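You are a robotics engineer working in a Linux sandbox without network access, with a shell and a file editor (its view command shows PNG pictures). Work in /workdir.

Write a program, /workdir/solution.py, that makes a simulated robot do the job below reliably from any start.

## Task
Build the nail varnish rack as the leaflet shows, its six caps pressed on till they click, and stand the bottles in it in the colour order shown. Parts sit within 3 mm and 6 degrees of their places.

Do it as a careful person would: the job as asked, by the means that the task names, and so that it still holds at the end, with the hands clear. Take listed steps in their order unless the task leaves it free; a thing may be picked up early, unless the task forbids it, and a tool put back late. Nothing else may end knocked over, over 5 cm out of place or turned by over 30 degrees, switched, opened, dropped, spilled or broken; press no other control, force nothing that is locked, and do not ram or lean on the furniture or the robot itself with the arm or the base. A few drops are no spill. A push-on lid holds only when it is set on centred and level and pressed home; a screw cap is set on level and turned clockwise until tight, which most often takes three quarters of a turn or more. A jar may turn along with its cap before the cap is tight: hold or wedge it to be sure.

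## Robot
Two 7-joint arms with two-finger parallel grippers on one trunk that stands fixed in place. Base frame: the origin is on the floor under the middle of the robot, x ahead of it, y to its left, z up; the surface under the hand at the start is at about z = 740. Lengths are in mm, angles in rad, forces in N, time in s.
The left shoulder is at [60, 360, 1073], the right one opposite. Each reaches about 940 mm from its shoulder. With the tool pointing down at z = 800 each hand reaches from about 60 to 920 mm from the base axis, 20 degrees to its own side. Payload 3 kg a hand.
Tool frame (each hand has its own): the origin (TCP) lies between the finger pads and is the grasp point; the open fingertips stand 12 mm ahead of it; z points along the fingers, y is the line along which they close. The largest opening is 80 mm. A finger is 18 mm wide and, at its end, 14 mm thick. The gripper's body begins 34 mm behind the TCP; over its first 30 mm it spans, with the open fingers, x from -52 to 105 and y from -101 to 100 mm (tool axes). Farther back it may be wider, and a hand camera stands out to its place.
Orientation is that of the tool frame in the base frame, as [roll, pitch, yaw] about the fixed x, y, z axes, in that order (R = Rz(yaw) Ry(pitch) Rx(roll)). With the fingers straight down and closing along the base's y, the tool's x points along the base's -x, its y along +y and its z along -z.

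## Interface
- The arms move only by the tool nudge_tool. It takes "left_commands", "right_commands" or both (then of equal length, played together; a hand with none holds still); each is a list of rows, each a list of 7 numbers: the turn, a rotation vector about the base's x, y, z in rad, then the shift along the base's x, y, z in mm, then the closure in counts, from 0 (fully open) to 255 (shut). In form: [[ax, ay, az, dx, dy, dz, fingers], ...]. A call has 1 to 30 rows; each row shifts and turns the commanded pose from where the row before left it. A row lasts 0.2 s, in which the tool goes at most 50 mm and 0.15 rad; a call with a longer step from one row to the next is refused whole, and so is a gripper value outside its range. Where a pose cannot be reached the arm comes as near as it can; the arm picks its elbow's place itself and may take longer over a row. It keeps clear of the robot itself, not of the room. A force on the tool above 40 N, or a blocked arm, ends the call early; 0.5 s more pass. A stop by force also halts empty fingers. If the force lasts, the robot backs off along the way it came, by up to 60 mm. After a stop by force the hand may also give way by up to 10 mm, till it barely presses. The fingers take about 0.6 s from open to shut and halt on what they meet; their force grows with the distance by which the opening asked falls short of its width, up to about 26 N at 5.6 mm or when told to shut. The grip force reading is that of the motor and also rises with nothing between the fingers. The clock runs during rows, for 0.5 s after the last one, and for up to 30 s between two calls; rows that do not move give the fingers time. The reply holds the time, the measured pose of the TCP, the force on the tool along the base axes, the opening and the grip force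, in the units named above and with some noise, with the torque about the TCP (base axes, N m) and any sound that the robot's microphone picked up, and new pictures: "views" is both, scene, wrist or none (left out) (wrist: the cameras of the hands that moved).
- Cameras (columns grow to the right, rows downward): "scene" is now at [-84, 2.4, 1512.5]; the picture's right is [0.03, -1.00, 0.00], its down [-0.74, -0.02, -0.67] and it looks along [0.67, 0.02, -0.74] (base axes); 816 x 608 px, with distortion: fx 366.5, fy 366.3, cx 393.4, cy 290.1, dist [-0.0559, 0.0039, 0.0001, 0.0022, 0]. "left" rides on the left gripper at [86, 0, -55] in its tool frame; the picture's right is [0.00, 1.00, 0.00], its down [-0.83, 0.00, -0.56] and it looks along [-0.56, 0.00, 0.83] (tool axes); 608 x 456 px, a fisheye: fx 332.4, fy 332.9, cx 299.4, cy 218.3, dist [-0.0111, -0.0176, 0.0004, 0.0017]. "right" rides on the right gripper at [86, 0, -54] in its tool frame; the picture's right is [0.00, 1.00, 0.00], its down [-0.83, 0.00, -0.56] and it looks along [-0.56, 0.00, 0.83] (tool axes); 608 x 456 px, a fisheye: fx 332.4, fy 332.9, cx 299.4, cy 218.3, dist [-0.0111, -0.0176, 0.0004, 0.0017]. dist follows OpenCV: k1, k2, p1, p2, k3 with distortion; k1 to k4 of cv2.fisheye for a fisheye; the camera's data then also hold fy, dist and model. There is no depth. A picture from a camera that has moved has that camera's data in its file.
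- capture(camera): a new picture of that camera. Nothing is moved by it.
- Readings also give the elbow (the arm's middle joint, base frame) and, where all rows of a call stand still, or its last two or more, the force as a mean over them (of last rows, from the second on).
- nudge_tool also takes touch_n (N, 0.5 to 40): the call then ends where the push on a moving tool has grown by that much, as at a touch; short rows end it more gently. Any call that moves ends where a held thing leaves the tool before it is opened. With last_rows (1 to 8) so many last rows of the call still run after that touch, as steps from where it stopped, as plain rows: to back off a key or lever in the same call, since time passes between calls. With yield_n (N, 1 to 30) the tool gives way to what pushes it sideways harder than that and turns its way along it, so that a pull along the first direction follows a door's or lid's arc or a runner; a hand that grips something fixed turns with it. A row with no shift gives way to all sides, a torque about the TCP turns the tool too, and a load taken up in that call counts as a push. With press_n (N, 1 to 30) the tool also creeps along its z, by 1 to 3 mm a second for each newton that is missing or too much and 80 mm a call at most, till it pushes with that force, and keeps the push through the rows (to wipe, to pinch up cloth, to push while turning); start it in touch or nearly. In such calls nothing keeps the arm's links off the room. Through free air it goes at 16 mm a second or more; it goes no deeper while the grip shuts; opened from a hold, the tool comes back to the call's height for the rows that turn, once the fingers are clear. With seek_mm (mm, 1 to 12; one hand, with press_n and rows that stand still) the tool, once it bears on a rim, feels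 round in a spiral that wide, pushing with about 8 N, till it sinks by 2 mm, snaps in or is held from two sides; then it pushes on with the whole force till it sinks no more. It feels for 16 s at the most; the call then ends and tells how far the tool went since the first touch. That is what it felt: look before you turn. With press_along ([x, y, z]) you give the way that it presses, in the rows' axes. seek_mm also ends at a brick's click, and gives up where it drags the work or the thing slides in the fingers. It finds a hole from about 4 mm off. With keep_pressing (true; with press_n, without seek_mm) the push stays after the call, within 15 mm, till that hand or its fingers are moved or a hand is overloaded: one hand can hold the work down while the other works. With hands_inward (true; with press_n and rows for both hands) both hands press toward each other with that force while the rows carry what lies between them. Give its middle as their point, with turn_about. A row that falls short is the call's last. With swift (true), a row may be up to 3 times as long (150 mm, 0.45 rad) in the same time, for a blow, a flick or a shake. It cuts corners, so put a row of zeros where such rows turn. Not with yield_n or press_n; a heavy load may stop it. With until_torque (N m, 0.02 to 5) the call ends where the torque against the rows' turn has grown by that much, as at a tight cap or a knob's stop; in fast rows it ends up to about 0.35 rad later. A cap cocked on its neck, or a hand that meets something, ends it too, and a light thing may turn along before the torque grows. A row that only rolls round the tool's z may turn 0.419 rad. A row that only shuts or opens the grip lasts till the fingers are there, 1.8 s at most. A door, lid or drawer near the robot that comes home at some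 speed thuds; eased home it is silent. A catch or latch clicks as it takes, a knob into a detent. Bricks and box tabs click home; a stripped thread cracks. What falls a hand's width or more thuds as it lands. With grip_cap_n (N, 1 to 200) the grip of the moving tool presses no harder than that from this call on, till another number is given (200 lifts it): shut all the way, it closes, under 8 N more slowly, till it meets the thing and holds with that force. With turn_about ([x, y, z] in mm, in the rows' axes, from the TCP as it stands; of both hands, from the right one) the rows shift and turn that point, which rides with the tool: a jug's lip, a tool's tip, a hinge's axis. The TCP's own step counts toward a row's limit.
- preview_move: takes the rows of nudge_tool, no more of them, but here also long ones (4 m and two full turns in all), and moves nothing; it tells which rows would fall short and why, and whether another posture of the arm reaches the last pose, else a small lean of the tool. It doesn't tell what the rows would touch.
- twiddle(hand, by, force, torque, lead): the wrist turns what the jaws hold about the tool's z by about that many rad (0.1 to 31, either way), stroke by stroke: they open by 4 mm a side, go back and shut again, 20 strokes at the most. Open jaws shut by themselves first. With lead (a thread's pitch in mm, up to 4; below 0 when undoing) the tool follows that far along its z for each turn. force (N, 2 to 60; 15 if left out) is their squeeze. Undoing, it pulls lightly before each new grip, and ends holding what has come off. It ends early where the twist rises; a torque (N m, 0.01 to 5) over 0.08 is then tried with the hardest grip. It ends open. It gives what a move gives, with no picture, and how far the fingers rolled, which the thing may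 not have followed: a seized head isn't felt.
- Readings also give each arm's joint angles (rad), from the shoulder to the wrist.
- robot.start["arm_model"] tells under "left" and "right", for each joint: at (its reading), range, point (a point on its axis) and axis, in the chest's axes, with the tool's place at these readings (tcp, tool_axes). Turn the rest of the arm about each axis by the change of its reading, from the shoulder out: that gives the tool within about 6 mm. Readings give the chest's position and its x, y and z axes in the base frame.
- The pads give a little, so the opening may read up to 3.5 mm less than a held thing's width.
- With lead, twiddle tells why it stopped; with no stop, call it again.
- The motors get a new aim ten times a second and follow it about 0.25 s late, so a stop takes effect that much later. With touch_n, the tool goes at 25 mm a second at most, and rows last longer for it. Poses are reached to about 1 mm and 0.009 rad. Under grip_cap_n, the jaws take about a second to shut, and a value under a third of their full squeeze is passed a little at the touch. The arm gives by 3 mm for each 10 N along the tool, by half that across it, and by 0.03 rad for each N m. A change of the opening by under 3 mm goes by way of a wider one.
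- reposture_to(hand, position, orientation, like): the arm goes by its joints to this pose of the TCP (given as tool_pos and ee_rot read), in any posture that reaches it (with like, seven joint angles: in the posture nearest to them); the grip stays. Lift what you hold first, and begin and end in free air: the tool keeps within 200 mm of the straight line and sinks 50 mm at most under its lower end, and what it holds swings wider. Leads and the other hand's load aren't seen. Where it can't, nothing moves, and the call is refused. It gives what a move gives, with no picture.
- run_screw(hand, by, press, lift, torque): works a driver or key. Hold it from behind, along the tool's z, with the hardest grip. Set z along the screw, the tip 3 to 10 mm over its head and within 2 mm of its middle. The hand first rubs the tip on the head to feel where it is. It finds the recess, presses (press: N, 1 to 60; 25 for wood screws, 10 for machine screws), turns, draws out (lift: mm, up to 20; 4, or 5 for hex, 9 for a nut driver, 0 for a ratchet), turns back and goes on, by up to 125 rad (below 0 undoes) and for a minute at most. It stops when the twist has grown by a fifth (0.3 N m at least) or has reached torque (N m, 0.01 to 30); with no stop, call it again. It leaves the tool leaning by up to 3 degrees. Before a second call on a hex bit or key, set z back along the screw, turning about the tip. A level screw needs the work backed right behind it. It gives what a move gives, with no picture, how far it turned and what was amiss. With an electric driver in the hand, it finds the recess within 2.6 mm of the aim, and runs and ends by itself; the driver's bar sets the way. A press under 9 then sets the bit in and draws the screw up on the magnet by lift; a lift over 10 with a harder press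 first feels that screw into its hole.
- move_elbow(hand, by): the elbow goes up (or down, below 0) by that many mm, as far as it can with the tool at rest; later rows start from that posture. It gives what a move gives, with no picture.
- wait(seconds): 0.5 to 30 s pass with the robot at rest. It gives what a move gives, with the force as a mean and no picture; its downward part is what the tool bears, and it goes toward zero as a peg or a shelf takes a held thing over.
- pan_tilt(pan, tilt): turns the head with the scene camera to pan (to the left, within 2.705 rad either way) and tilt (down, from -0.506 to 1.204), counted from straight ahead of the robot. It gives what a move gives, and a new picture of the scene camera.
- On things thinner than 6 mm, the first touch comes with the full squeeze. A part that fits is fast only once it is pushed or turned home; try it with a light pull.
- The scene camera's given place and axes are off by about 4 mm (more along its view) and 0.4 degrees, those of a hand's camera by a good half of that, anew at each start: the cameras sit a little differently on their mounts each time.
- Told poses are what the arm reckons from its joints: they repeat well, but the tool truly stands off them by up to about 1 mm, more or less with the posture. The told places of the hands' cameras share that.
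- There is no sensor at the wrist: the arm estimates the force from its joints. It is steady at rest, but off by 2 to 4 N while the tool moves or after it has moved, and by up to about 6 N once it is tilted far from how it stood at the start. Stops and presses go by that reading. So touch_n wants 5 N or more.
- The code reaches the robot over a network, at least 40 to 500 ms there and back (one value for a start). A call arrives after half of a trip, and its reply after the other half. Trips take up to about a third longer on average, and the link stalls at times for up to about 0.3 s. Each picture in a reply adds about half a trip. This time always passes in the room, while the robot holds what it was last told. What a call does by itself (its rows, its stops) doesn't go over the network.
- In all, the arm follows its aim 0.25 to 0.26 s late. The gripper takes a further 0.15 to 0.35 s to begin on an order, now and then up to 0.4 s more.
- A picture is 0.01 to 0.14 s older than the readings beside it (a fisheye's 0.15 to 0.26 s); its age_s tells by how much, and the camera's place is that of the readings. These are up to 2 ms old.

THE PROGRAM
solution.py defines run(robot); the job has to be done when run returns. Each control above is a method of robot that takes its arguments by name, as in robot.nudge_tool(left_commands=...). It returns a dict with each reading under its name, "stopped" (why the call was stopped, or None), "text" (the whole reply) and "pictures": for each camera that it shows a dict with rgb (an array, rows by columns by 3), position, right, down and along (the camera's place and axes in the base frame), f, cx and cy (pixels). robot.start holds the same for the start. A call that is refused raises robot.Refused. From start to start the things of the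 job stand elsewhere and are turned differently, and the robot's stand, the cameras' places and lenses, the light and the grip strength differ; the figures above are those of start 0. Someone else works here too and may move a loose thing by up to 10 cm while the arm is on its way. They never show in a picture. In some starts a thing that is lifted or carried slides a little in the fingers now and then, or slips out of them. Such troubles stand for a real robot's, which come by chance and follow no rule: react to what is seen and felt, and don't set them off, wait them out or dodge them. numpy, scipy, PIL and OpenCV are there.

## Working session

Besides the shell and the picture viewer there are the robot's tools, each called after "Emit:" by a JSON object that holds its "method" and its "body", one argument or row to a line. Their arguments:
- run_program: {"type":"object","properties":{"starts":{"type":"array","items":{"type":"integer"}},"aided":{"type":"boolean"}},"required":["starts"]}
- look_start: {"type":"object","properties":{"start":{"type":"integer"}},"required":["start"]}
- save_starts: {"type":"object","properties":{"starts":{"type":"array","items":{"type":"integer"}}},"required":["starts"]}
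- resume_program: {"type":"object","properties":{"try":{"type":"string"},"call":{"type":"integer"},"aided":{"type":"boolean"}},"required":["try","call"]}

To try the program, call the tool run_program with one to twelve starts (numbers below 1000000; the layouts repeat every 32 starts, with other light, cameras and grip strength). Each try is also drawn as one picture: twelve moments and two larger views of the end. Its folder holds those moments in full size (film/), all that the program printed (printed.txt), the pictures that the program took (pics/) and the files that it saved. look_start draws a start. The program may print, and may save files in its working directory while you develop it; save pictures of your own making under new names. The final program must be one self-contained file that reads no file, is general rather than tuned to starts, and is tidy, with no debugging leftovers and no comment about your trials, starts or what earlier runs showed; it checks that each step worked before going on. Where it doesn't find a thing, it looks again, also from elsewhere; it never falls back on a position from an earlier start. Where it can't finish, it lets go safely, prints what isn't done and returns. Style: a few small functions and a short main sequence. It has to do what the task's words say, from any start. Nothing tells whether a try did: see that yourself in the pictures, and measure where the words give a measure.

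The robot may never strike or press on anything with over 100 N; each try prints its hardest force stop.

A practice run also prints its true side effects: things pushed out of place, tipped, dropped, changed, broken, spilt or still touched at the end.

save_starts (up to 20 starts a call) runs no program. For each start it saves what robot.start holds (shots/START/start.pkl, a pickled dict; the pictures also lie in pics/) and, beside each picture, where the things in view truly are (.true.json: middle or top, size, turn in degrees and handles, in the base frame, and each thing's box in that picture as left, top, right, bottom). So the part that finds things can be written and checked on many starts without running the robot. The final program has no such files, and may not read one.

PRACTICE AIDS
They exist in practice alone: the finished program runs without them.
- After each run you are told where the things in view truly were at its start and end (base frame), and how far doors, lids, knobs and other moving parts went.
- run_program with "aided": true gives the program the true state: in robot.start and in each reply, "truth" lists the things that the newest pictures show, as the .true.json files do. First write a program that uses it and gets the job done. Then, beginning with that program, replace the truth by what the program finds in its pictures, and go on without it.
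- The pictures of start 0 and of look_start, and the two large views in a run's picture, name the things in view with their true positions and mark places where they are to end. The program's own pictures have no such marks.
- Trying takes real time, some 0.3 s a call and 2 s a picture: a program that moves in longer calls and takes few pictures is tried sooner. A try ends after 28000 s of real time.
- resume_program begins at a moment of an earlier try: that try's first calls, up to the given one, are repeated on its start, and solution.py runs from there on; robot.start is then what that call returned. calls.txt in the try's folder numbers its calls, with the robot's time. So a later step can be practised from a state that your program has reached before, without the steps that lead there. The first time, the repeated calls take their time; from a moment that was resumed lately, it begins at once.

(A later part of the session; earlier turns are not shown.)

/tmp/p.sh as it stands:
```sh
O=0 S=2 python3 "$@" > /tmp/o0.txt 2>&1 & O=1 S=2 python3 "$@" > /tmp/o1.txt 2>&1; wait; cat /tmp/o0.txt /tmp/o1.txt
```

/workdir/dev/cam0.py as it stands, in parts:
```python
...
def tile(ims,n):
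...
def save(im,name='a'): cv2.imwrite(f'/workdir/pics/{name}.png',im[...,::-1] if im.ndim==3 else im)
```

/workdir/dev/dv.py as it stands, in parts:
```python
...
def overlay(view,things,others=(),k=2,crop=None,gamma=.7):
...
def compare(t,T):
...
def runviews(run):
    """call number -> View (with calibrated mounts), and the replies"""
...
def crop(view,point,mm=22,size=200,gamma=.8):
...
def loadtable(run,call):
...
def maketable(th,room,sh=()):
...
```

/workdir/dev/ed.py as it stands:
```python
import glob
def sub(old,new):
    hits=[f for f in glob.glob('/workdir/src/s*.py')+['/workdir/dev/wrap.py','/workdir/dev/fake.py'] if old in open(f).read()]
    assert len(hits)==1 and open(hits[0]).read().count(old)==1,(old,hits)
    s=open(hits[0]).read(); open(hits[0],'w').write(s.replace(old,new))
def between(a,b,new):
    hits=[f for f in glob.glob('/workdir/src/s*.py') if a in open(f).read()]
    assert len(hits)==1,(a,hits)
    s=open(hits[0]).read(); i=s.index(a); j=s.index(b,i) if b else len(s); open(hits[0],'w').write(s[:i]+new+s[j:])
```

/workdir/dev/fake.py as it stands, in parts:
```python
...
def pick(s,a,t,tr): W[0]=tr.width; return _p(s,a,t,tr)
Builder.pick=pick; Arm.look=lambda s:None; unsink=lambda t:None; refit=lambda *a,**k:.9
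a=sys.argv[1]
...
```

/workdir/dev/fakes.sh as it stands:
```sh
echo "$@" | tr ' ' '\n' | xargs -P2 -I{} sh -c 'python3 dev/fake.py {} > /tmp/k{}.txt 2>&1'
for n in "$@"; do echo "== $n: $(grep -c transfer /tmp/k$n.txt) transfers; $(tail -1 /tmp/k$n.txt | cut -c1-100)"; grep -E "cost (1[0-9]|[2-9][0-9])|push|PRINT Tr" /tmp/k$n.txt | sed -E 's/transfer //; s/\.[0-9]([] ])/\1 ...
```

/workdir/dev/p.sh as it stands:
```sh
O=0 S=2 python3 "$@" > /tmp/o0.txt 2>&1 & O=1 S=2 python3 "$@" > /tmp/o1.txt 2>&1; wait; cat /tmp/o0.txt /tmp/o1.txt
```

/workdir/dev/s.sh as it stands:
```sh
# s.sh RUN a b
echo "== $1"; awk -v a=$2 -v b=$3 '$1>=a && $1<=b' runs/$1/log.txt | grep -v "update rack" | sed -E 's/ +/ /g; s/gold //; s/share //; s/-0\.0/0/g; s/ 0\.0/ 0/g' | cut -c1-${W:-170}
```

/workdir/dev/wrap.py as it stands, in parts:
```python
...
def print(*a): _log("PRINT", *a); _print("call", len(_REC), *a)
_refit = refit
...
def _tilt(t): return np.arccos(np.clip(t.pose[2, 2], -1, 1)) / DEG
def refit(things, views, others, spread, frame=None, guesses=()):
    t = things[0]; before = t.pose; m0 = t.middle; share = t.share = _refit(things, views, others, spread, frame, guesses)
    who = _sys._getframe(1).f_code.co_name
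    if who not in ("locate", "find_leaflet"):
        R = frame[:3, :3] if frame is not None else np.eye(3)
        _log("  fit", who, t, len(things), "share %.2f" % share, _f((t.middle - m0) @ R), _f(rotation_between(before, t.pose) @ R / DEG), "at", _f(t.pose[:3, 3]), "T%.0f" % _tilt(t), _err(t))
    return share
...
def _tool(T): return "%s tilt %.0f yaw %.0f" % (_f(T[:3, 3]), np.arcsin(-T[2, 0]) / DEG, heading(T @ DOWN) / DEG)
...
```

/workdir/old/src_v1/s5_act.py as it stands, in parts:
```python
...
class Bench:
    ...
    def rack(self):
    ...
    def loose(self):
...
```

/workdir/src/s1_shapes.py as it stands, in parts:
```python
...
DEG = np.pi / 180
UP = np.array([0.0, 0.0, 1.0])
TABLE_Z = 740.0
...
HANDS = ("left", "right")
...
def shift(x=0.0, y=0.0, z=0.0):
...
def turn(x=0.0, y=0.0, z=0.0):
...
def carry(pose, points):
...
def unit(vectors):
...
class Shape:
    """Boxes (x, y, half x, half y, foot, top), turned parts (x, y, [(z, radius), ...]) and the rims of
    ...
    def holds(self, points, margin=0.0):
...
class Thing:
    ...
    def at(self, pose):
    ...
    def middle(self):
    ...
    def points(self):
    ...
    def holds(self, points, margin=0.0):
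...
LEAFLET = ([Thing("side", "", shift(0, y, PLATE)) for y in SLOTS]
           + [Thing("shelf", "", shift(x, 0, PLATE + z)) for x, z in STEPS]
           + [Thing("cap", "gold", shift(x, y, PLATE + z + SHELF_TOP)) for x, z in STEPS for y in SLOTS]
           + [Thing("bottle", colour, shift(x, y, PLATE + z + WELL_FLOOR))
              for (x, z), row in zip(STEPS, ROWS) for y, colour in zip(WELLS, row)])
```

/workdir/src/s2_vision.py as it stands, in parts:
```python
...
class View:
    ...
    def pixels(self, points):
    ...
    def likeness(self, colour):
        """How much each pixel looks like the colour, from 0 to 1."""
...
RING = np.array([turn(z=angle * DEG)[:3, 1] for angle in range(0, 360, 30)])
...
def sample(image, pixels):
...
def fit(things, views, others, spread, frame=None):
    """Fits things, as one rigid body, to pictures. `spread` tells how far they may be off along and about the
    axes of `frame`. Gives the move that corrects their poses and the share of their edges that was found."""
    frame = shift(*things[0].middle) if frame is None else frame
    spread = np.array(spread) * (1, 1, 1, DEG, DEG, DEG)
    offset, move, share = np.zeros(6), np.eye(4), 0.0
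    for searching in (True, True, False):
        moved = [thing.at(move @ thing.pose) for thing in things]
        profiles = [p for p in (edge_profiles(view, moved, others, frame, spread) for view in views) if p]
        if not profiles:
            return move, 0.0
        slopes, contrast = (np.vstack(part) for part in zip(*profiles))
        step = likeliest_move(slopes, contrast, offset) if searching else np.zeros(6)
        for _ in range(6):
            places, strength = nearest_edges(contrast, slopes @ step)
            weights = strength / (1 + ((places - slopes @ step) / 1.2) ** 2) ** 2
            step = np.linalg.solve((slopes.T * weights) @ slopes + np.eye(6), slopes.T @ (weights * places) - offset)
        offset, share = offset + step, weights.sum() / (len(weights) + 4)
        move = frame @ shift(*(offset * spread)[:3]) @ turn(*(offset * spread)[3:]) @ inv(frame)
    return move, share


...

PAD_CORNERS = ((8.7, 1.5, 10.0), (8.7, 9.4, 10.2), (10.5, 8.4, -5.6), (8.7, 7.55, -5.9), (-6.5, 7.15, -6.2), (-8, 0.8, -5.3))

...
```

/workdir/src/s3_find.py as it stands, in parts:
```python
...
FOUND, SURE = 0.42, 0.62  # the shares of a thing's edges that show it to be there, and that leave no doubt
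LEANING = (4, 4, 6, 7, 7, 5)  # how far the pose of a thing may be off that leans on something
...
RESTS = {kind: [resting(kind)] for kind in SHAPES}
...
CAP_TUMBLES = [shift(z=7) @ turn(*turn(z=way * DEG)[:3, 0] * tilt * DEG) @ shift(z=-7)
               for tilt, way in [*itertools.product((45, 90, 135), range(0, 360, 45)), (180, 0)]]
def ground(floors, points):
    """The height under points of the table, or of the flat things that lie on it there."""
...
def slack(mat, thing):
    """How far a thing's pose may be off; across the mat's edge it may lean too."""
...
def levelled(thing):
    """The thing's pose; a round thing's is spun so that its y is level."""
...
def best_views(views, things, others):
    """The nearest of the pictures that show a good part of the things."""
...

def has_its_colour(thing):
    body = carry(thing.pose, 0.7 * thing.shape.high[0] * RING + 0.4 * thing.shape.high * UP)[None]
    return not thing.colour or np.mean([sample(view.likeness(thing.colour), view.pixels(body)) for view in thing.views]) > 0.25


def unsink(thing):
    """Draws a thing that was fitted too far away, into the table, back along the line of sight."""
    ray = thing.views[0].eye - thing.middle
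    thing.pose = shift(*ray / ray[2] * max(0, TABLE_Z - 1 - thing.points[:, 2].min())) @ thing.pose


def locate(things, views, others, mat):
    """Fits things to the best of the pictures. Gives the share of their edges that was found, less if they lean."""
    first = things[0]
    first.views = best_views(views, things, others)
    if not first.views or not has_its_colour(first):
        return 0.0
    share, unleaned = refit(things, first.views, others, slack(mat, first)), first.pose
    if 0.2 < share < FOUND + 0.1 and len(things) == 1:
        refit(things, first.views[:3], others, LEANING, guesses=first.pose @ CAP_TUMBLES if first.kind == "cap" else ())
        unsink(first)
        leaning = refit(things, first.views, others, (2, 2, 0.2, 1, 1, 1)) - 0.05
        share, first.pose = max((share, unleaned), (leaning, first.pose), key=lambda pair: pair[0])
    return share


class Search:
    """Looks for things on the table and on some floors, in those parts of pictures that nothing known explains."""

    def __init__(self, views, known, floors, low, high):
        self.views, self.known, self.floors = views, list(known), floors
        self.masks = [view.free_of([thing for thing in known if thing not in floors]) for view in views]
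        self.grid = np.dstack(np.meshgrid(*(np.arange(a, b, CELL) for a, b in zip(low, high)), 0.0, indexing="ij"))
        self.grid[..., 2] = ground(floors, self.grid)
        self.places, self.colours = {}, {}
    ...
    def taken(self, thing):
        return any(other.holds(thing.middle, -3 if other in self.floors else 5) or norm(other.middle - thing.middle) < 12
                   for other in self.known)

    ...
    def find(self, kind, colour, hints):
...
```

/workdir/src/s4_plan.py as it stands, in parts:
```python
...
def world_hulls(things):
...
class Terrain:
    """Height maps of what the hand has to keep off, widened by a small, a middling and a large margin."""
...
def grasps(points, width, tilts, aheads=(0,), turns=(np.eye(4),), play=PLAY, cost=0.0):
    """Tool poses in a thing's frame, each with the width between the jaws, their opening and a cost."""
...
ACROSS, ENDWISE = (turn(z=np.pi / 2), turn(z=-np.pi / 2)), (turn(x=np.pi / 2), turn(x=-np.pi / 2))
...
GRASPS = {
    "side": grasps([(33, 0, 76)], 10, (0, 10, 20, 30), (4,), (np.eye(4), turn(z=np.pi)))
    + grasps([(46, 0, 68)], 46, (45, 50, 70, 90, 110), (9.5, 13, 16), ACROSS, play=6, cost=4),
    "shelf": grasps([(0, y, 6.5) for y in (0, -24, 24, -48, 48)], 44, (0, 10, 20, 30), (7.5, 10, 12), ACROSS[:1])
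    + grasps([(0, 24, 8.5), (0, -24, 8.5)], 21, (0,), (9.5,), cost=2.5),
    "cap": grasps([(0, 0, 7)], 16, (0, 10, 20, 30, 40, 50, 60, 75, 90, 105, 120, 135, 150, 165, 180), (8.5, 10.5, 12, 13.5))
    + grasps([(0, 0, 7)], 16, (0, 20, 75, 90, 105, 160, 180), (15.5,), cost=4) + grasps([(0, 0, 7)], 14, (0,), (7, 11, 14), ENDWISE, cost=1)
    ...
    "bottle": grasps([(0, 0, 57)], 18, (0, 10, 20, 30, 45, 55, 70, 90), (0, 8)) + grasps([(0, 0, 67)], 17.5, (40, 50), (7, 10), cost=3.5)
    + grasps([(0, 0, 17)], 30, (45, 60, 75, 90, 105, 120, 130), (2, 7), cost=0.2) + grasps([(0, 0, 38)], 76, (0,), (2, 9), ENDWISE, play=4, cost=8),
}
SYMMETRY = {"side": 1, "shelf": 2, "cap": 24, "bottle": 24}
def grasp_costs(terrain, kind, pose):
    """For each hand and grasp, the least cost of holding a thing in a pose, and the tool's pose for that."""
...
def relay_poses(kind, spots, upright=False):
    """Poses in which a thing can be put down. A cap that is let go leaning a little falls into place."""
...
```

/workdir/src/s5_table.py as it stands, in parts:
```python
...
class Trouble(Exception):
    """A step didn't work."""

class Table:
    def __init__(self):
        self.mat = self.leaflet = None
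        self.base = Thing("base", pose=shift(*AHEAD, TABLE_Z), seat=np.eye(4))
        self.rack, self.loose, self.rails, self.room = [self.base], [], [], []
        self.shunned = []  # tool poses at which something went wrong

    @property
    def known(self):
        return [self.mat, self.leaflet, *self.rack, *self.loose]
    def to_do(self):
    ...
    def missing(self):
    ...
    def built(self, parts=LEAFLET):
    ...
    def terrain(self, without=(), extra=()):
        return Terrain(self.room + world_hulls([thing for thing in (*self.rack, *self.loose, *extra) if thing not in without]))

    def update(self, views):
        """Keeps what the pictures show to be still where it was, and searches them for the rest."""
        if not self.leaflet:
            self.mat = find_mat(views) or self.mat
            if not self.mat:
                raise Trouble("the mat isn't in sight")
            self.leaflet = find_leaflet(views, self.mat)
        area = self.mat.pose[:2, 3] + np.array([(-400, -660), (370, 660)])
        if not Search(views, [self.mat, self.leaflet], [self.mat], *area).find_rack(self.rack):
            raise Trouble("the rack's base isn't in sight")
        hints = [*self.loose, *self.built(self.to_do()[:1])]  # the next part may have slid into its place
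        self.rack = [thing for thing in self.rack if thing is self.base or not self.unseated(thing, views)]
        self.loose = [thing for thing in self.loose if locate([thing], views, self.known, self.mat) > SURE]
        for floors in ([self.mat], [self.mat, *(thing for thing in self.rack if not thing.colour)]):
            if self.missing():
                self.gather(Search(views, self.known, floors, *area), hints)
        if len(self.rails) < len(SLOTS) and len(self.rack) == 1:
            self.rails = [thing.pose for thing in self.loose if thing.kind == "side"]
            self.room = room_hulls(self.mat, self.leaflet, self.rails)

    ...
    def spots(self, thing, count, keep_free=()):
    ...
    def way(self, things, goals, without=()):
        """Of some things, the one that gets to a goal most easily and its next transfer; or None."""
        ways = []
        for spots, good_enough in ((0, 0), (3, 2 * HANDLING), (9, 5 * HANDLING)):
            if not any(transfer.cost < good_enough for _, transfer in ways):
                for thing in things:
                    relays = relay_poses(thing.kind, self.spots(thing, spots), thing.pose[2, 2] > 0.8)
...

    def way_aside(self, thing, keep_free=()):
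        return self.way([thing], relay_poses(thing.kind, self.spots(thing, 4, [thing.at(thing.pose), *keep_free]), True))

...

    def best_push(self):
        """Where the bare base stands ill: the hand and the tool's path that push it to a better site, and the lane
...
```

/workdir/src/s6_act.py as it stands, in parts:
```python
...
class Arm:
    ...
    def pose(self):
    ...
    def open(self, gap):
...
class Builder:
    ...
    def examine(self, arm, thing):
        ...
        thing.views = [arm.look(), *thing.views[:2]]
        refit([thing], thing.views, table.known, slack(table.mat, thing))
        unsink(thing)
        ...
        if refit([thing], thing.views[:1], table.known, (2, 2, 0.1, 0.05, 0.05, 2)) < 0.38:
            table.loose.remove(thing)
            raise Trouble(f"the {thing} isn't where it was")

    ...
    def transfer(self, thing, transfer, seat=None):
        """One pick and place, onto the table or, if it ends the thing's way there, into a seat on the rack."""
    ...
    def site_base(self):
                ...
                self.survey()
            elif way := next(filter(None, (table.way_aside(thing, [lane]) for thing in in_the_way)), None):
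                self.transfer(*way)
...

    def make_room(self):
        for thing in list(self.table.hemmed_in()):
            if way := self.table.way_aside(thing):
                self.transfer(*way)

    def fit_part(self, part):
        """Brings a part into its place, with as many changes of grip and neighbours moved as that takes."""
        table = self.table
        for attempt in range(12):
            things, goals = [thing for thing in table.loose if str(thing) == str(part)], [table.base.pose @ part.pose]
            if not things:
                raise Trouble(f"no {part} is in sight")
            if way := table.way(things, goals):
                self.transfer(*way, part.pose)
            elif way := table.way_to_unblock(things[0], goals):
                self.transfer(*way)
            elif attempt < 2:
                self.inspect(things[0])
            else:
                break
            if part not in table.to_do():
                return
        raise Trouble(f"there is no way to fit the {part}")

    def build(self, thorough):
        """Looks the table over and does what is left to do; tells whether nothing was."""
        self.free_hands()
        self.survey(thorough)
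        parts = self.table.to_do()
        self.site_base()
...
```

View /workdir/pics/a.png

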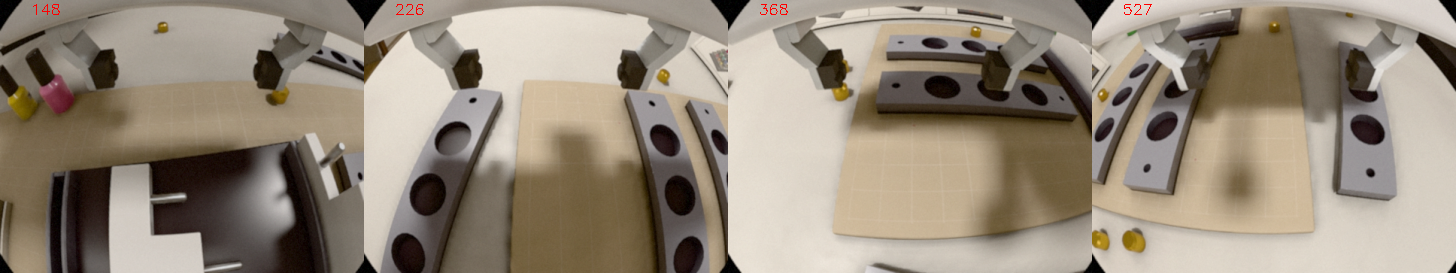

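```bash
cd /workdir && W=135 bash dev/s.sh 015_start110 28 711 | grep -E "transfer|PRINT" | grep -vE "SEAT cost [34]" | sed -E 's/transfer //; s/\.[0-9]([] ])/\1/g; s/ bottle//' | head -24; W=135 bash dev/s.sh 015_start157 28 160 | grep -E "transfer|PRINT|push|find_rack|force" | sed -E 's/transfer //; s/\.[0-9]([] ])/\1/g'; python3 dev/calls.py 015_start157 152 156
```

```text
29 white right aside cost 3 w18 [807 -53 802] tilt -10 yaw -165 -> [578 -310 803] tilt -10 yaw -0
53 cap left aside cost 3 w16 [794 46 761] tilt -10 yaw 165 -> [489 340 755] tilt -10 yaw -0
77 side right SEAT cost 5 w10 [721 -128 825] tilt 10 yaw -0 -> [721 112 835] tilt 10 yaw -0
263 cap left SEAT cost 5 w16 [795 346 763] tilt -20 yaw -135 -> [684 -63 839] tilt -20 yaw 180
320 cap left SEAT cost 6 w16 [721 424 756] tilt -40 yaw 90 -> [730 -61 868] tilt 20 yaw -30
327 cap left SEAT cost 8 w16 [719 425 759] tilt -44 yaw 90 -> [726 -59 867] tilt 40 yaw -30
329 cap left relay cost 13 w16 [719 401 759] tilt -3 yaw -88 -> [380 -87 760] tilt -15 yaw 45
335 cap left relay cost 8 w16 [718 405 759] tilt 1 yaw 90 -> [486 0 758] tilt -42 yaw -0
339 cap left relay cost 13 w16 [719 396 759] tilt -7 yaw -90 -> [476 131 759] tilt 15 yaw -45
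343 cap left relay cost 13 w16 [718 410 759] tilt -10 yaw 90 -> [478 130 760] tilt 0 yaw -45
348 cap left relay cost 13 w16 [723 400 760] tilt -2 yaw 90 -> [474 0 760] tilt -15 yaw -180
350 cap left relay cost 14 w16 [727 397 760] tilt -6 yaw -90 -> [475 132 760] tilt 15 yaw -45
354 cap left relay cost 13 w16 [726 410 760] tilt -8 yaw 90 -> [478 130 760] tilt 0 yaw -45
359 cap left relay cost 13 w16 [726 400 760] tilt -0 yaw 90 -> [474 0 760] tilt -15 yaw -180
361 cap left relay cost 14 w16 [731 397 760] tilt -7 yaw -91 -> [475 132 760] tilt 15 yaw -45
365 cap left relay cost 8 w16 [735 404 760] tilt 5 yaw 90 -> [486 0 758] tilt -42 yaw -0
369 PRINT Trouble: there is no way to fit the cap.
469 purple right aside cost 8 w18 [939 -218 796] tilt -45 yaw 180 -> [458 0 797] tilt -45 yaw 15
498 teal right aside cost 3 w18 [783 -320 802] tilt 0 yaw 0 -> [378 -100 797] tilt 0 yaw 45
521 purple left aside cost 3 w18 [458 -0 796] tilt 0 yaw -45 -> [418 150 797] tilt 0 yaw -30
543 teal right aside cost 3 w18 [377 -99 797] tilt 0 yaw 45 -> [458 20 797] tilt 0 yaw 45
564 teal left aside cost 3 w18 [457 19 797] tilt 0 yaw -45 -> [358 60 797] tilt 0 yaw -45
587 green right aside cost 3 w18 [430 -205 797] tilt -0 yaw 30 -> [458 -60 797] tilt 0 yaw 30
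609 green right aside cost 3 w18 [457 -59 796] tilt 0 yaw 30 -> [448 -220 797] tilt 0 yaw 15
28 fit find_rack base 1 0.57 [-186 -10 3] [-1 -1 99] at [463 -10 743] T2 ERR [-0 -0 -1] T2 yaw 0
28 push left [406 -19 769] tilt 0 yaw 9 -> [317 -33 769] tilt 0 yaw 9
64 fit find_rack base 1 0.70 [5 -0 -1] [0 0 0] at [389 -22 739] T0 ERR [-0 1 -1] T0 yaw +0.1
64 push right [405 -122 754] tilt 0 yaw 99 -> [397 -73 754] tilt 0 yaw 99
70 > stops so far: 1, the hardest at 40 N stopped in row 13 (right hand): the force on the tool passed its limit at 40 N (the readings 
70 PRINT Trouble: the base is stuck.
99 fit find_rack base 1 0.68 [-3 22 0] [0 -0 179] at [386 -0 739] T0 ERR [-0 0 -0] T0 yaw -0.2
99 side right SEAT cost 4 w10 [723 -84 823] tilt 0 yaw -178 -> [478 -20 829] tilt 0 yaw 99
121 side right SEAT cost 3 w10 [723 -130 823] tilt -10 yaw -178 -> [304 -45 828] tilt -10 yaw 99
143 shelf left SEAT cost 3 w44 [553 437 759] tilt 0 yaw -81 -> [379 44 788] tilt -0 yaw 9
154 > stops so far: 2, the hardest at 40 N stopped in row 1 (left hand): the force on the tool passed its limit at 40 N (the readings a
154 PRINT Trouble: the left arm was stopped in row 1 (left hand): the force on the tool passed its limit at 40 N (the readings are from
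152 nudge l [554.2 437.3 813.5] tilt 0 yaw -81 gap 56.1 F [-0.3 2.0 -0.2] 
153 nudge l [554.0 437.3 758.3] tilt -0 yaw -80 gap 56.1 F [0.3 0.2 2.0] 
154 nudge l [553.0 437.5 758.6] tilt -0 yaw -80 gap 53.9 F [0.5 0.6 -0.6] STOP
155 nudge l [552.8 437.5 758.8] tilt -0 yaw -80 gap 66.0 F [0.6 0.5 -0.7] 
156 nudge l [552.7 438.4 818.2] tilt -0 yaw -80 gap 66.0 F [0.1 0.9 -1.1] 
```

```bash
cd /workdir && W=135 bash dev/s.sh 015_start110 321 369 | grep examine | awk 'NR%3==2' | cut -c1-100; cat > /tmp/t1.py <<'E'
exec(open('dev/dv.py').read())
V,R=runviews('015_start110')
save(tile([crop(v,(722,410,750),32,150) for n,v in V.items() if 321<=n<=369],11))
E
python3 /tmp/t1.py
```

```text
327 fit examine cap 1 0.40 [0.3 -1.6 0] [-24.0 0.3 -1.0] at [719.4 409.2 748.7] T84 
329 fit examine cap 1 0.46 [-2.5 0.2 0] [-17.3 11.9 -176.3] at [719.5 409.6 747.9] T93 
335 fit examine cap 1 0.44 [-0.4 3.2 0] [-33.9 -1.4 0.7] at [718.7 411.8 743.8] T61 
339 fit examine cap 1 0.49 [0.4 3.3 0] [67.4 -2.2 -1.2] at [719.2 403.4 753.7] T127 
343 fit examine cap 1 0.50 [0.0 7.8 -0.1] [118.3 -0.5 -3.0] at [719.1 402.0 751.0] T115 
348 fit examine cap 1 0.50 [1.5 1.7 0.1] [-123.8 -0.5 -0.4] at [723.5 406.3 751.6] T118 
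350 fit examine cap 1 0.49 [1.6 0.1 0] [4.1 0 -0.6] at [727.8 404.8 752.4] T126 
354 fit examine cap 1 0.40 [-1.5 2.7 0] [125.6 -0.3 5.5] at [726.7 402.2 750.9] T113 
359 fit examine cap 1 0.52 [-0.3 1.9 0] [-123.1 0.1 -3.9] at [727.3 406.3 751.7] T120 
361 fit examine cap 1 0.46 [2.0 -1.2 0] [7.6 1.3 -0.1] at [729.5 404.1 752.4] T127 
365 fit examine cap 1 0.49 [1.1 3.1 0] [-62.8 2.2 1.7] at [734.3 411.9 745.1] T65 
369 fit examine cap 1 0.48 [4.1 2.8 0.1] [62.7 -4.7 0.6] at [739.3 402.6 753.6] T129 
```

View /workdir/pics/a.png

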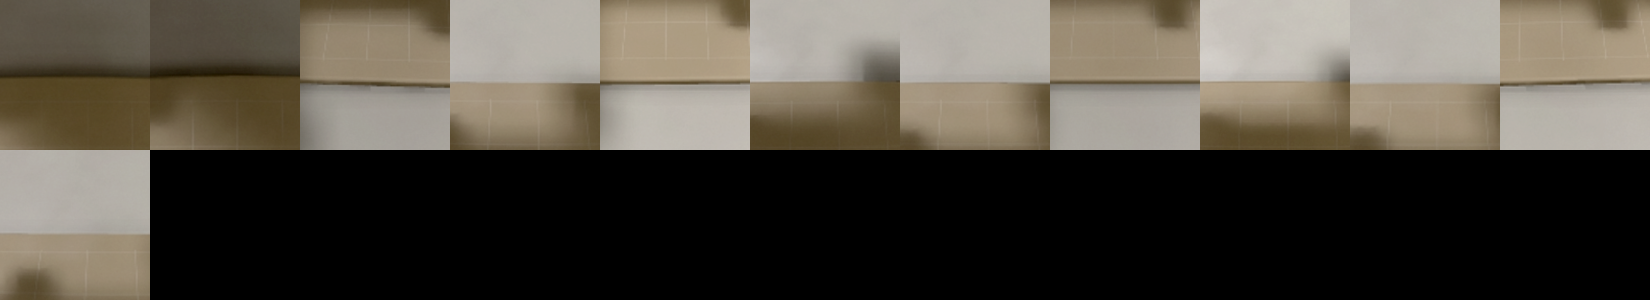

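```bash
cd /workdir && cat > /tmp/e.py <<'E'
exec(open('dev/ed.py').read())
sub('''        offset, share = offset + step, weights.sum() / (len(weights) + 4)
''','''        facing = (unit(slopes[:, :2] / spread[:2]) @ RING[:6, :2].T) ** 2
        offset, share = offset + step, (weights @ facing / (facing.sum(0) + 2)).min()
        globals()["PLAIN"] = weights.sum() / (len(weights) + 4)  # DEV
''')
sub('''Gives the move that corrects their poses and the share of their edges that was found."""''','''Gives the move that corrects their poses and the share of their edges that was found, in the
    direction in which that share is least."""''')
E
python3 /tmp/e.py; cat > dev/exam.py <<'E'
exec(open('dev/dv.py').read()); import re
out=[]
for run in sys.argv[1:][int(os.environ.get("O",0))::int(os.environ.get("S",1))]:
    V,R=runviews(run); L=open(f'runs/{run}/log.txt').read().split('\n')
    t=loadtable(run,min(int(l.split()[0]) for l in L if ' transfer' in l))
    views=[v for n,v in V.items() if v.hand][:8]
    for x in t.known:
        vs=best_views(views,[x],t.known); s=_refit([x],vs,t.known,(1,1,.3,.1,.1,1)); out.append(('survey',x.kind+('W' if x.colour=='white' else ''),s,PLAIN,run,0))
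    for i,l in enumerate(L):
        m=re.match(r'(\d+) transfer (.*?) (left|right) ',l)
        if m: n0,name=int(m[1]),m[2]; first=True
        m=re.match(r'(\d+)   fit examine .* at \[(.*?)\]',l)
        if m and first:
            first=False; t=loadtable(run,n0); p=np.array(m[2].split(),float); x=min([x for x in t.loose if str(x)==name],key=lambda x:norm(x.pose[:3,3]-p)); v=[V[int(m[1])]]
            x.pose[:3,3]=p; s=_refit([x],v,t.known,(2,2,.3,3,3,2)); out.append(('examine',x.kind,s,PLAIN,run,int(m[1])))
        m=re.match(r'(\d+)   fit aim',l)
        if m and i%2: t=loadtable(run,n0); s=_refit(t.rack,[V[int(m[1])]],t.known,(2,2,.3,.02,.02,1)); out.append(('aim','base',s,PLAIN,run,int(m[1])))
pickle.dump(out,open('/tmp/exam%s.pkl'%os.environ.get("O",0),'wb'))
E
time bash dev/p.sh dev/exam.py 015_start{110,108,149,157,106,121}; cat > /tmp/t3.py <<'E'
import pickle,numpy as np,collections
np.set_printoptions(precision=2)
O=pickle.load(open('/tmp/exam0.pkl','rb'))+pickle.load(open('/tmp/exam1.pkl','rb')); G=collections.defaultdict(list)
for o in O: G[o[:2]].append(o[2:])
for k,v in sorted(G.items()):
    v.sort(); print(k,len(v),'ratio',np.percentile([a/max(b,.01) for a,b,_,_ in v],[10,50]),'med %.2f'%v[len(v)//2][0],' '.join('%.2f/%.2f@%s:%d'%(a,b,r[-3:],n) for a,b,r,n in (v[:2]+v[10:15] if k==('examine','cap') else v[:4])))
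E
python3 /tmp/t3.py
```

```text
('aim', 'base') 57 ratio [0.82 0.94] med 0.48 0.08/0.29@157:232 0.30/0.33@157:253 0.31/0.36@157:200 0.32/0.38@149:202
('examine', 'bottle') 122 ratio [0.88 0.97] med 0.72 0.55/0.63@106:513 0.56/0.65@157:641 0.58/0.61@121:657 0.59/0.63@110:478
('examine', 'cap') 63 ratio [0.41 0.94] med 0.62 0.03/0.11@110:327 0.05/0.32@110:329 0.11/0.15@110:343 0.11/0.29@110:359 0.12/0.18@110:335 0.28/0.33@106:460 0.36/0.43@106:324
('examine', 'shelf') 19 ratio [0.97 0.99] med 0.82 0.70/0.73@110:167 0.75/0.77@121:257 0.75/0.77@106:93 0.76/0.76@106:115
('examine', 'side') 15 ratio [0.79 0.89] med 0.66 0.14/0.16@108:148 0.20/0.34@108:226 0.40/0.41@108:527 0.51/0.68@157:104
('survey', 'base') 6 ratio [0.89 0.94] med 0.65 0.10/0.11@157:0 0.52/0.59@121:0 0.63/0.70@149:0 0.65/0.67@110:0
('survey', 'bottle') 48 ratio [0.93 0.96] med 0.72 0.52/0.54@149:0 0.57/0.61@157:0 0.57/0.61@121:0 0.59/0.62@157:0
('survey', 'bottleW') 6 ratio [0.82 0.9 ] med 0.61 0.50/0.62@149:0 0.52/0.62@121:0 0.61/0.65@157:0 0.61/0.72@106:0
('survey', 'cap') 36 ratio [0.92 0.95] med 0.60 0.49/0.51@149:0 0.50/0.55@108:0 0.51/0.56@106:0 0.52/0.58@157:0
('survey', 'leaflet') 6 ratio [0.87 0.93] med 0.64 0.57/0.68@110:0 0.59/0.63@108:0 0.59/0.66@149:0 0.64/0.68@121:0
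('survey', 'mat') 6 ratio [0.94 0.98] med 0.65 0.57/0.61@121:0 0.60/0.61@157:0 0.62/0.66@110:0 0.65/0.67@149:0
('survey', 'shelf') 18 ratio [0.9  0.95] med 0.72 0.61/0.64@110:0 0.62/0.74@108:0 0.63/0.65@121:0 0.69/0.72@106:0
('survey', 'side') 12 ratio [0.88 0.94] med 0.63 0.54/0.62@149:0 0.57/0.63@121:0 0.60/0.62@110:0 0.60/0.67@108:0
real	0m52.942s
user	1m30.488s
sys	0m2.544s
```

```bash
cd /workdir && cat > /tmp/e.py <<'E'
exec(open('dev/ed.py').read())
sub('''        offset, share = offset + step, (weights @ facing / (facing.sum(0) + 2)).min()
        globals()["PLAIN"] = weights.sum() / (len(weights) + 4)  # DEV
''','''        offset, share = offset + step, min(weights.sum() / (len(weights) + 4), *1.25 * weights @ facing / (facing.sum(0) + 2))
''')
sub('''that was found, in the
    direction in which that share is least."""''','''that was found; edges
    that all run one way count for little."""''')
sub("((8.7, 1.5, 10.0), (8.7, 9.4, 10.2), (10.5, 8.4, -5.6), (8.7, 7.55, -5.9), (-6.5, 7.15, -6.2), (-8, 0.8, -5.3))","((8.7, 1.5, 9.2), (8.7, 9.4, 9.4), (10.5, 8.4, -6.4), (8.7, 7.55, -6.7), (-6.5, 7.15, -7.0), (-8, 0.8, -6.1))")
sub("(8.5, 10.5, 12, 13.5))","(8, 10, 12, 13.5))")
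sub("(7.5, 10, 12), ACROSS[:1])","(8, 10, 12), ACROSS[:1])")
sub("], 21, (0,), (9.5,), cost=2.5)","], 16, (0,), (9.5,), play=18, cost=2.5)")
between("def has_its_colour","class Search:",'''def has_its_colour(thing):
    """Tells whether the pictures show a cap or bottle in its colour, or a side white."""
    colour, size = "white" if thing.kind == "side" else thing.colour, thing.shape.high
    body = carry(thing.pose, size * (0.7 * RING + (0.4 if thing.colour else 0.12) * UP))[None]
    return not colour or np.mean([sample(view.likeness(colour), view.pixels(body)) for view in thing.views]) > 0.25


def refit_resting(things, views, others, mat, spread, guesses=()):
    """Like refit, but what would sink into the table or the mat is drawn back along the line of sight."""
    first, share = things[0], refit(things, views, others, spread, guesses=guesses)
    ray, thinnest = views[0].eye - first.middle, (first.shape.middle - first.shape.low).min()
    depth = max(TABLE_Z - first.points[:, 2].min(), ground([mat], first.middle) + thinnest - first.middle[2])
    if depth > 1.5:
        for thing in things:
            thing.pose = shift(*ray / ray[2] * (depth - 0.5)) @ thing.pose
        share = refit(things, views, others, (2, 2, 0.02, 0.05, 0.05, 2))
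    return share


def locate(things, views, others, mat):
    """Fits things to the best of the pictures. Gives the share of their edges that was found, less if they lean."""
    first = things[0]
    first.views = best_views(views, things, others)
    if not first.views or not has_its_colour(first):
        return 0.0
    share, unleaned = refit_resting(things, first.views, others, mat, slack(mat, first)), first.pose
    if 0.2 < share < (FOUND + 0.1 if first.colour else SURE) and len(things) == 1:
        tumbles = first.pose @ CAP_TUMBLES if first.kind == "cap" else ()
        leaning = refit_resting(things, first.views, others, mat, LEANING, tumbles) - 0.05
        share, first.pose = max((share, unleaned), (leaning, first.pose), key=lambda pair: pair[0])
    return share


''')
between('''        refit([thing], thing.views, table.known, slack''','''            table.loose.remove(thing)
            raise''','''        share = refit_resting([thing], thing.views, table.known, table.mat, slack(table.mat, thing))
        if thing.kind == "cap":
            refit_resting([thing], thing.views[:1], table.known, table.mat, (2, 2, 0.3, 12, 12, 12), thing.pose @ CAP_TUMBLES)
        elif share < SURE and not thing.colour:
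            refit_resting([thing], thing.views, table.known, table.mat, LEANING)
        if refit([thing], thing.views[:1], table.known, (2, 2, 0.1, 0.05, 0.05, 2)) < 0.38:
''')
sub('''        return any(other.holds(thing.middle, -3 if other in self.floors else 5) or norm(other.middle - thing.middle) < 12
                   for other in self.known)''','''        return any(other.holds(thing.middle, -3 if other in self.floors else 5) for other in self.known)''')
sub("Builder.pick=pick; Arm.look=lambda s:None; unsink=lambda t:None; refit=","Builder.pick=pick; Arm.look=lambda s:None; refit_resting=refit=")
sub('''    if who not in ("locate", "find_leaflet"):''','''    if who == "refit_resting": who = _sys._getframe(2).f_code.co_name
    if who not in ("locate", "find_leaflet"):''')
E
python3 /tmp/e.py; rm -f runs/*/mounts.pkl; cat > dev/resurvey.py <<'E'
# resurvey.py RUN:CALL ... replays Table.update at these calls
exec(open('dev/dv.py').read())
for a in sys.argv[1:][int(os.environ.get("O",0))::int(os.environ.get("S",1))]:
    run,n=a.split(':'); n=int(n); V,R=runviews(run)
    k=[int(l.split()[2]) for l in open(f'runs/{run}/log.txt') if l.startswith(f'{n} update')][0]
    views=[v for m,v in V.items() if m<=n and v.hand][-k:]
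    try: t=loadtable(run,n); t.rails=[0,0]
    except ValueError: t=Table()
    if os.environ.get('DROP'): t.loose=[x for x in t.loose if x.kind!=os.environ['DROP']]
    T=[q for r in R[max(0,n-45):n+1] for q in (lambda x:x['things'] if isinstance(x,dict) else x)(r.get('truth') or [])]
    t0=time.time(); t.update(views)
    print(a,'%.0fs'%(time.time()-t0),'missing',list(t.missing().elements()),' '.join('%s %.2f %s;'%(x.colour or x.kind,x.share,compare(x,T)) for x in t.loose if '!!' in compare(x,T) or x.share<.5 or x.kind==os.environ.get('DROP')))
E
DROP=side bash dev/p.sh dev/resurvey.py 015_start108:{73,177,221,253,321,395}
```

```text
015_start108:73 70s missing [] side 0.68 [ 1.   0.  -0.1] yaw-0.4 tilt+0; side 0.64 [1.1 0.4 0.1] yaw-0.1 tilt+0;
015_start108:221 105s missing [] gold 0.48 at [780. 360. 754.]; side 0.51 [0.5 0.1 0.9] yaw-11.2 tilt+0;
015_start108:321 67s missing [] side 0.55 [0.9 0.1 0.6] yaw-11.1 tilt+0;
015_start108:177 82s missing [] side 0.51 [0.8 0.2 0.1] yaw-11.2 tilt+0;
015_start108:253 92s missing [] gold 0.48 at [542. 240. 753.]; side 0.47 [1.6 0.4 0.1] yaw-11.2 tilt+0;
015_start108:395 86s missing [] side 0.48 [ 1.3 -0.6 -0.8] yaw-11.3 tilt+0;
```

```bash
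cd /workdir
cat > /tmp/t1.py <<'E'
exec(open('dev/dv.py').read())
V,R=runviews('015_start108'); t=loadtable('015_start108',177); t.rails=[0,0]
views=[v for m,v in V.items() if m<=177 and v.hand][-8:]
t.loose=[x for x in t.loose if x.kind!='side']
s=Search(views,t.known,[t.mat,*t.rack],(500,0),(850,300)); x=next(s.find('side','',[])); t.loose.append(x)
pickle.dump(([(x.kind,x.colour,x.pose,x.seat) for x in t.known],t.room),open('tables/108.pkl','wb'))
save(tile([cv2.resize(overlay(v,[x],t.rack,k=3,crop=c),(400,400),interpolation=cv2.INTER_AREA) for v,c in zip(x.views[:2]+[V[148]],(100,100,200))],3))
t=loadtable('015_start110',711)
for name in ('yellow','blue'):
    b=[x for x in t.loose if x.colour==name][0]; print(name,b.middle,b.pose[:3,2])
    for lab,wo in (('all',[b]),('noloose',t.loose),('norack',[b]+t.rack),('baseonly',[b]+t.rack[1:])):
        c,tools=grasp_costs(t.terrain(wo),'bottle',levelled(b)); h,i=np.unravel_index(c.argmin(),c.shape); print(' ',lab,np.isfinite(c).sum(),c.min().round(1),_tool(tools[h,i]) if np.isfinite(c.min()) else '')
E
python3 /tmp/t1.py
```

```text
yellow [ 886.41 -188.49  753.91] [ 1.   -0.03  0.  ]
  all 0 inf 
  noloose 7 1.3 [865.1 -187.8 755.8] tilt -15 yaw 178
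  norack 0 inf 
  baseonly 0 inf 
blue [ 889.69 -136.71  754.27] [ 1.   -0.07 -0.  ]
  all 0 inf 
  noloose 6 1.7 [865.5 -135.0 760.3] tilt -30 yaw 176
  norack 0 inf 
  baseonly 0 inf 
```

View /workdir/pics/a.png

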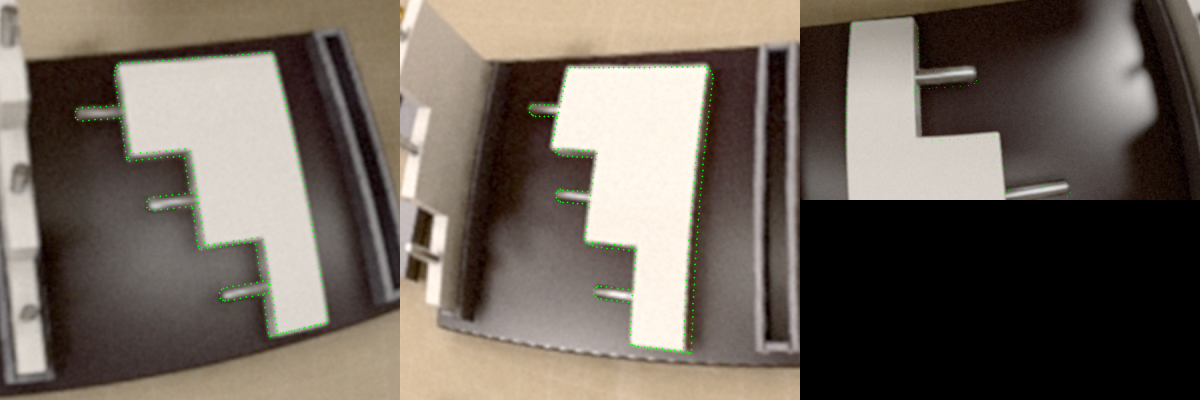

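```bash
cd /workdir && cat > /tmp/e.py <<'E'
exec(open('dev/ed.py').read())
between("    def way_aside(","    def best_push(",'''    def places_aside(self, thing, keep_free=()):
        return relay_poses(thing.kind, self.spots(thing, 4, [thing.at(thing.pose), *keep_free]), True)

    def way_aside(self, thing, keep_free=()):
        return self.way([thing], self.places_aside(thing, keep_free))

    def way_to_unblock(self, thing, goals, depth=2):
        """The transfer that takes a neighbour away which keeps a thing from its goals, or else the neighbour's own
        hindrance; or None."""
        crowded = np.vstack([thing.points, goals[0][:3, 3]]) if goals else thing.points
        near = sorted((other for other in self.loose if other is not thing), key=lambda other: norm(crowded - other.middle, axis=1).min())[:6]
        if not depth or not self.way([thing], goals, near):
            return None
        for other in near[::-1]:
            if self.way([thing], goals, set(near) - {other}):
                near.remove(other)
        return first_of(map(self.way_aside, near)) or first_of(self.way_to_unblock(other, self.places_aside(other), depth - 1) for other in near)

    def overlook_neighbours(self, thing):
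        """Forgets the caps and lying bottles beside a thing, which the fingers can push away."""
        self.loose = [other for other in self.loose if other is thing or not other.colour
                      or norm(other.middle - thing.middle) > 70 or other.middle[2] > TABLE_Z + 30]

    def hemmed_in(self):
        """The things that lie on the rack, and those that the hands would hardly get at beside it when their turn comes."""
        space = Thing("space", pose=self.base.pose, shape=Shape([(0, 0, 75, 105, 0, 200)], step=500))
        yield from (thing for thing in self.loose if space.holds(thing.points).any())
        for thing in self.loose:
            last = max(index for index, part in enumerate(LEAFLET) if str(part) == str(thing))
            now, then = (grasp_costs(self.terrain(self.loose, parts), thing.kind, levelled(thing))[0].min()
                         for parts in ([], self.built(LEAFLET[:last])))
            if then > now + 2.5 and thing.kind != "side":
                yield thing

''')
sub('''class Table:
''','''def first_of(results):
    return next(filter(None, results), None)


class Table:
''')
sub("next(filter(None, (table.way_aside(thing, [lane]) for thing in in_the_way)), None)","first_of(table.way_aside(thing, [lane]) for thing in in_the_way)")
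between("    def make_room(","    def build(",'''    def make_room(self):
        table = self.table
        for _ in range(8):
            way = first_of(table.way_aside(thing) or table.way_to_unblock(thing, table.places_aside(thing)) for thing in table.hemmed_in())
            if not way:
                return
            self.transfer(*way)

    def fit_part(self, part):
        """Brings a part into its place, with as many changes of grip and neighbours moved as that takes."""
        table = self.table
        remedies = [self.inspect, table.overlook_neighbours]
        for _ in range(12):
            things, goals = [thing for thing in table.loose if str(thing) == str(part)], [table.base.pose @ part.pose]
            if not things:
                raise Trouble(f"no {part} is in sight")
            if way := table.way(things, goals):
                self.transfer(*way, part.pose)
            elif way := table.way_to_unblock(things[0], goals):
                self.transfer(*way)
            elif remedies:
                remedies.pop(0)(things[0])
            else:
                break
            if part not in table.to_do():
                return
        raise Trouble(f"there is no way to fit the {part}")

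''')
sub('''if thing.kind == "side"]
            self.room''','''if thing.kind == "side" and thing.pose[2, 2] > 0.9]
            self.room''')
sub(''', (2, 7), cost=0.2) + grasps([(0, 0, 38)], 76, (0,), (2, 9), ENDWISE, play=4, cost=8),''',''', (2, 7), cost=0.2)
    + grasps([(0, 0, 17)], 30, (60, 75, 90, 105, 120), (9,), play=5, cost=6) + grasps([(0, 0, 38)], 76, (0,), (2, 9), ENDWISE, play=4, cost=8),''')
E
python3 /tmp/e.py; f(){ sed -E 's/transfer //; s/\.[0-9]([] ])/\1/g; s/ bottle//' | cut -c1-130; }; (python3 dev/fake.py 108 | f > /tmp/a.txt) & python3 dev/fake.py 015_start110 29 | f; wait; cat /tmp/a.txt
```

```text
Trouble: no blue is in sight.
Trouble: no blue is in sight.
Trouble: no blue is in sight.
Trouble: no blue is in sight.
Trouble: no blue is in sight.
Trouble: no blue is in sight.
Not fitted: blue, purple bottle, pink bottle, white bottle
real 152 cpu 150
0 white right aside cost 3 w18 [807 -53 802] tilt -10 yaw -165 -> [578 -310 803] tilt -10 yaw -0
20 gold cap left aside cost 3 w16 [794 46 760] tilt -10 yaw 165 -> [489 340 754] tilt -10 yaw -0
39 side right SEAT cost 5 w10 [721 -128 825] tilt 10 yaw -0 -> [721 112 835] tilt 10 yaw -0
188 gold cap left SEAT cost 4 w16 [795 347 762] tilt -20 yaw -135 -> [737 114 867] tilt -20 yaw 30
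268 yellow right relay cost 16 w30 [864 -187 756] tilt -15 yaw 178 -> [442 15 756] tilt -15 yaw 135
281 yellow right SEAT cost 11 w18 [475 -17 760] tilt -45 yaw -45 -> [645 -28 848] tilt 45 yaw 120 630.8000000000013
Trouble: there is no way to fit the side.
Trouble: there is no way to fit the side.
Trouble: there is no way to fit the side.
Trouble: there is no way to fit the side.
Trouble: there is no way to fit the side.
Trouble: there is no way to fit the side.
Not fitted: side, shelf, shelf, shelf, gold cap, gold cap, gold cap, gold cap, gold cap, gold cap, red, orange bottle, yellow bott
real 38 cpu 37
 49.40000000000002
```

```bash
cd /workdir && for a in "115 410 439" "149 395 410" "106 330 354"; do set -- $a; W=125 bash dev/s.sh 015_start$1 $2 $3 | grep -E "==|transfer|examine|hold|lower" | tail -4; done; python3 dev/calls.py 015_start115 436 439; python3 dev/calls.py 015_start149 409 410
```

```text
418 fit examine cap 1 0.56 [0.1 0.1 0.1] [0.1 -1.4 0] at [825.6 144.1 745.6] T1 
418 fit examine cap 1 0.56 [0.0 0 0] [0 0 0] at [825.6 144.1 745.6] T1 
430 fit check_hold cap 1 0.56 [0.0 -0.1 -0.4] [0.1 -0.6 0] at [608.5 19.2 876.0] T0 
432 lower short 0.2 off [0.6 0.3] F [0.4 1.2 4.5] gap 15.1
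396 transfer cap left relay cost 22.2 w18 [558.7 100.0 759.9] tilt -9 yaw -68 -> [445.9 248.3 759.8] tilt 8 yaw 21
406 fit examine cap 1 0.65 [0.0 -0.3 0.5] [0.1 -1.2 0.1] at [565.7 102.0 747.7] T83 
406 fit examine cap 1 0.76 [0 0 0] [0.1 -4.0 -0.5] at [565.7 102.0 748.2] T87 
406 fit examine cap 1 0.76 [0.0 0 0] [0.0 0 0] at [565.7 102.0 748.2] T87 
345 fit check_hold cap 1 0.59 [3.9 0.2 -2.3] [-0.6 3.2 0.6] at [729.2 115.5 874.0] T3 ERR [-1.4 1.3 -1.0] T3
347 fit check_hold cap 1 0.62 [0.4 0.1 -0.4] [-0.3 0 0.2] at [734.2 113.2 874.0] T0 ERR [-1.8 1.2 -1.0] T5
349 lower short 8.4 off [0.6 -0.3] F [-1.3 -1.8 -3.7] gap 14.9
354 fit check_hold cap 1 0.61 [-2.6 -0.2 1.4] [-0.2 1.5 0.4] at [738.0 112.3 875.5] T2 ERR [0.1 0.3 -0.5] T2
436 nudge l [611.8 18.4 864.7] tilt -10 yaw -24 gap 15.1 F [-1.1 4.9 16.8] 
437 nudge l [612.2 18.4 864.7] tilt -10 yaw -24 gap 15.1 F [-1.7 5.2 20.5] 
438 nudge l [613.0 18.0 864.7] tilt -10 yaw -24 gap 15.1 F [-1.7 5.8 24.0] 
439 nudge l [613.2 18.0 864.7] tilt -10 yaw -24 gap 15.1 F [-2.8 6.6 27.4] 
409 nudge l [557.4 101.2 761.8] tilt -7 yaw -68 gap 28.2 F [-1.3 0.7 1.6] 
410 nudge l [557.9 101.2 763.0] tilt -7 yaw -68 gap 13.2 F [0.3 0.6 3.5] 
```

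```bash
cd /workdir && cat > /tmp/e.py <<'E'
exec(open('dev/ed.py').read())
sub("(60, 75, 90, 105, 120), (9,), play=5","(60, 75, 105, 120), (11.5,), play=5")
sub('''        return Terrain(self.room + world_hulls([thing for thing in (*self.rack, *self.loose, *extra) if thing not in without]))''','''        """The rack's shelves count as a little higher, so that the fingertips are still clear when a cap is pressed."""
        higher = [thing.at(shift(z=1.5) @ thing.pose) for thing in self.rack if thing.kind == "shelf"]
        return Terrain(self.room + world_hulls(thing for thing in (*self.rack, *higher, *self.loose, *extra) if thing not in without))''')
E
python3 /tmp/e.py; cat > /tmp/t1.py <<'E'
exec(open('dev/dv.py').read())
t=maketable(*pickle.load(open('tables/108.pkl','rb'))); x=t.loose[-1]
def show(lab,ter,pose):
    c,tools=grasp_costs(ter,'side',pose); print(lab,[(HANDS[h][0],int(round(np.arccos(-GRASPS['side'][i][0][2,2])/DEG)),int(np.arcsin(-tools[h,i][2,0])/DEG),float(c[h,i].round(1))) for h,i in zip(*np.where(np.isfinite(c))) if GRASPS['side'][i][1]>11 and h==0])
print(x.middle,t.base.pose[:3,3],_tilt(x))
show('all',t.terrain([x]),x.pose); show('noside',t.terrain([x]+t.rack[1:]),x.pose); show('none',t.terrain(t.loose+t.rack[1:]),x.pose)
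sp=t.spots(x,9); print([s[:2,3].tolist() for s in sp])
show('flat',t.terrain([x]),sp[0]@turn(z=np.pi/2)@RESTS['side'][1]); show('flat2',t.terrain([x]),sp[0]@turn(z=-np.pi/2)@RESTS['side'][1]);show('up',t.terrain([x]),sp[0]@turn(z=np.pi/2))
E
python3 /tmp/t1.py
```

```text
[678.81 152.18 761.17] [681.49 148.64 746.55] 90.02415110546376
all []
noside [('l', 70, -20, 3.1), ('l', 70, -20, 3.7), ('l', 50, -40, 4.7), ('l', 90, 0, 2.0), ('l', 70, 20, 3.2), ('l', 110, -19, 2.7), ('l', 90, 0, 2.3), ('l', 70, 20, 3.8), ('l', 110, -19, 3.3), ('l', 90, 0, 2.9)]
none [('l', 70, -20, 3.1), ('l', 70, -20, 3.7), ('l', 50, -40, 4.7), ('l', 90, 0, 2.0), ('l', 70, 20, 3.2), ('l', 110, -19, 2.7), ('l', 90, 0, 2.3), ('l', 70, 20, 3.8), ('l', 110, -19, 3.3), ('l', 90, 0, 2.9)]
[[424.0, -190.0], [394.0, -20.0], [424.0, -320.0], [604.0, -180.0], [354.0, 210.0], [344.0, 390.0]]
flat [('l', 90, 0, 3.5), ('l', 70, 20, 4.6), ('l', 110, -19, 4.2), ('l', 90, 0, 3.7), ('l', 70, 20, 5.2), ('l', 110, -19, 4.8), ('l', 90, 0, 4.3), ('l', 90, 0, 3.3), ('l', 90, 0, 3.6), ('l', 110, 20, 4.6), ('l', 70, -19, 7.6), ('l', 90, 0, 4.2), ('l', 110, 20, 5.2)]
flat2 []
up [('l', 50, 50, 6.5), ('l', 45, 45, 6.2), ('l', 50, 50, 6.7), ('l', 45, 45, 6.4), ('l', 50, 50, 7.3), ('l', 45, 45, 7.0), ('l', 45, -44, 5.0), ('l', 50, -49, 6.2), ('l', 45, -44, 6.1), ('l', 50, -49, 6.4), ('l', 45, -44, 6.6), ('l', 50, -49, 9.2)]
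```

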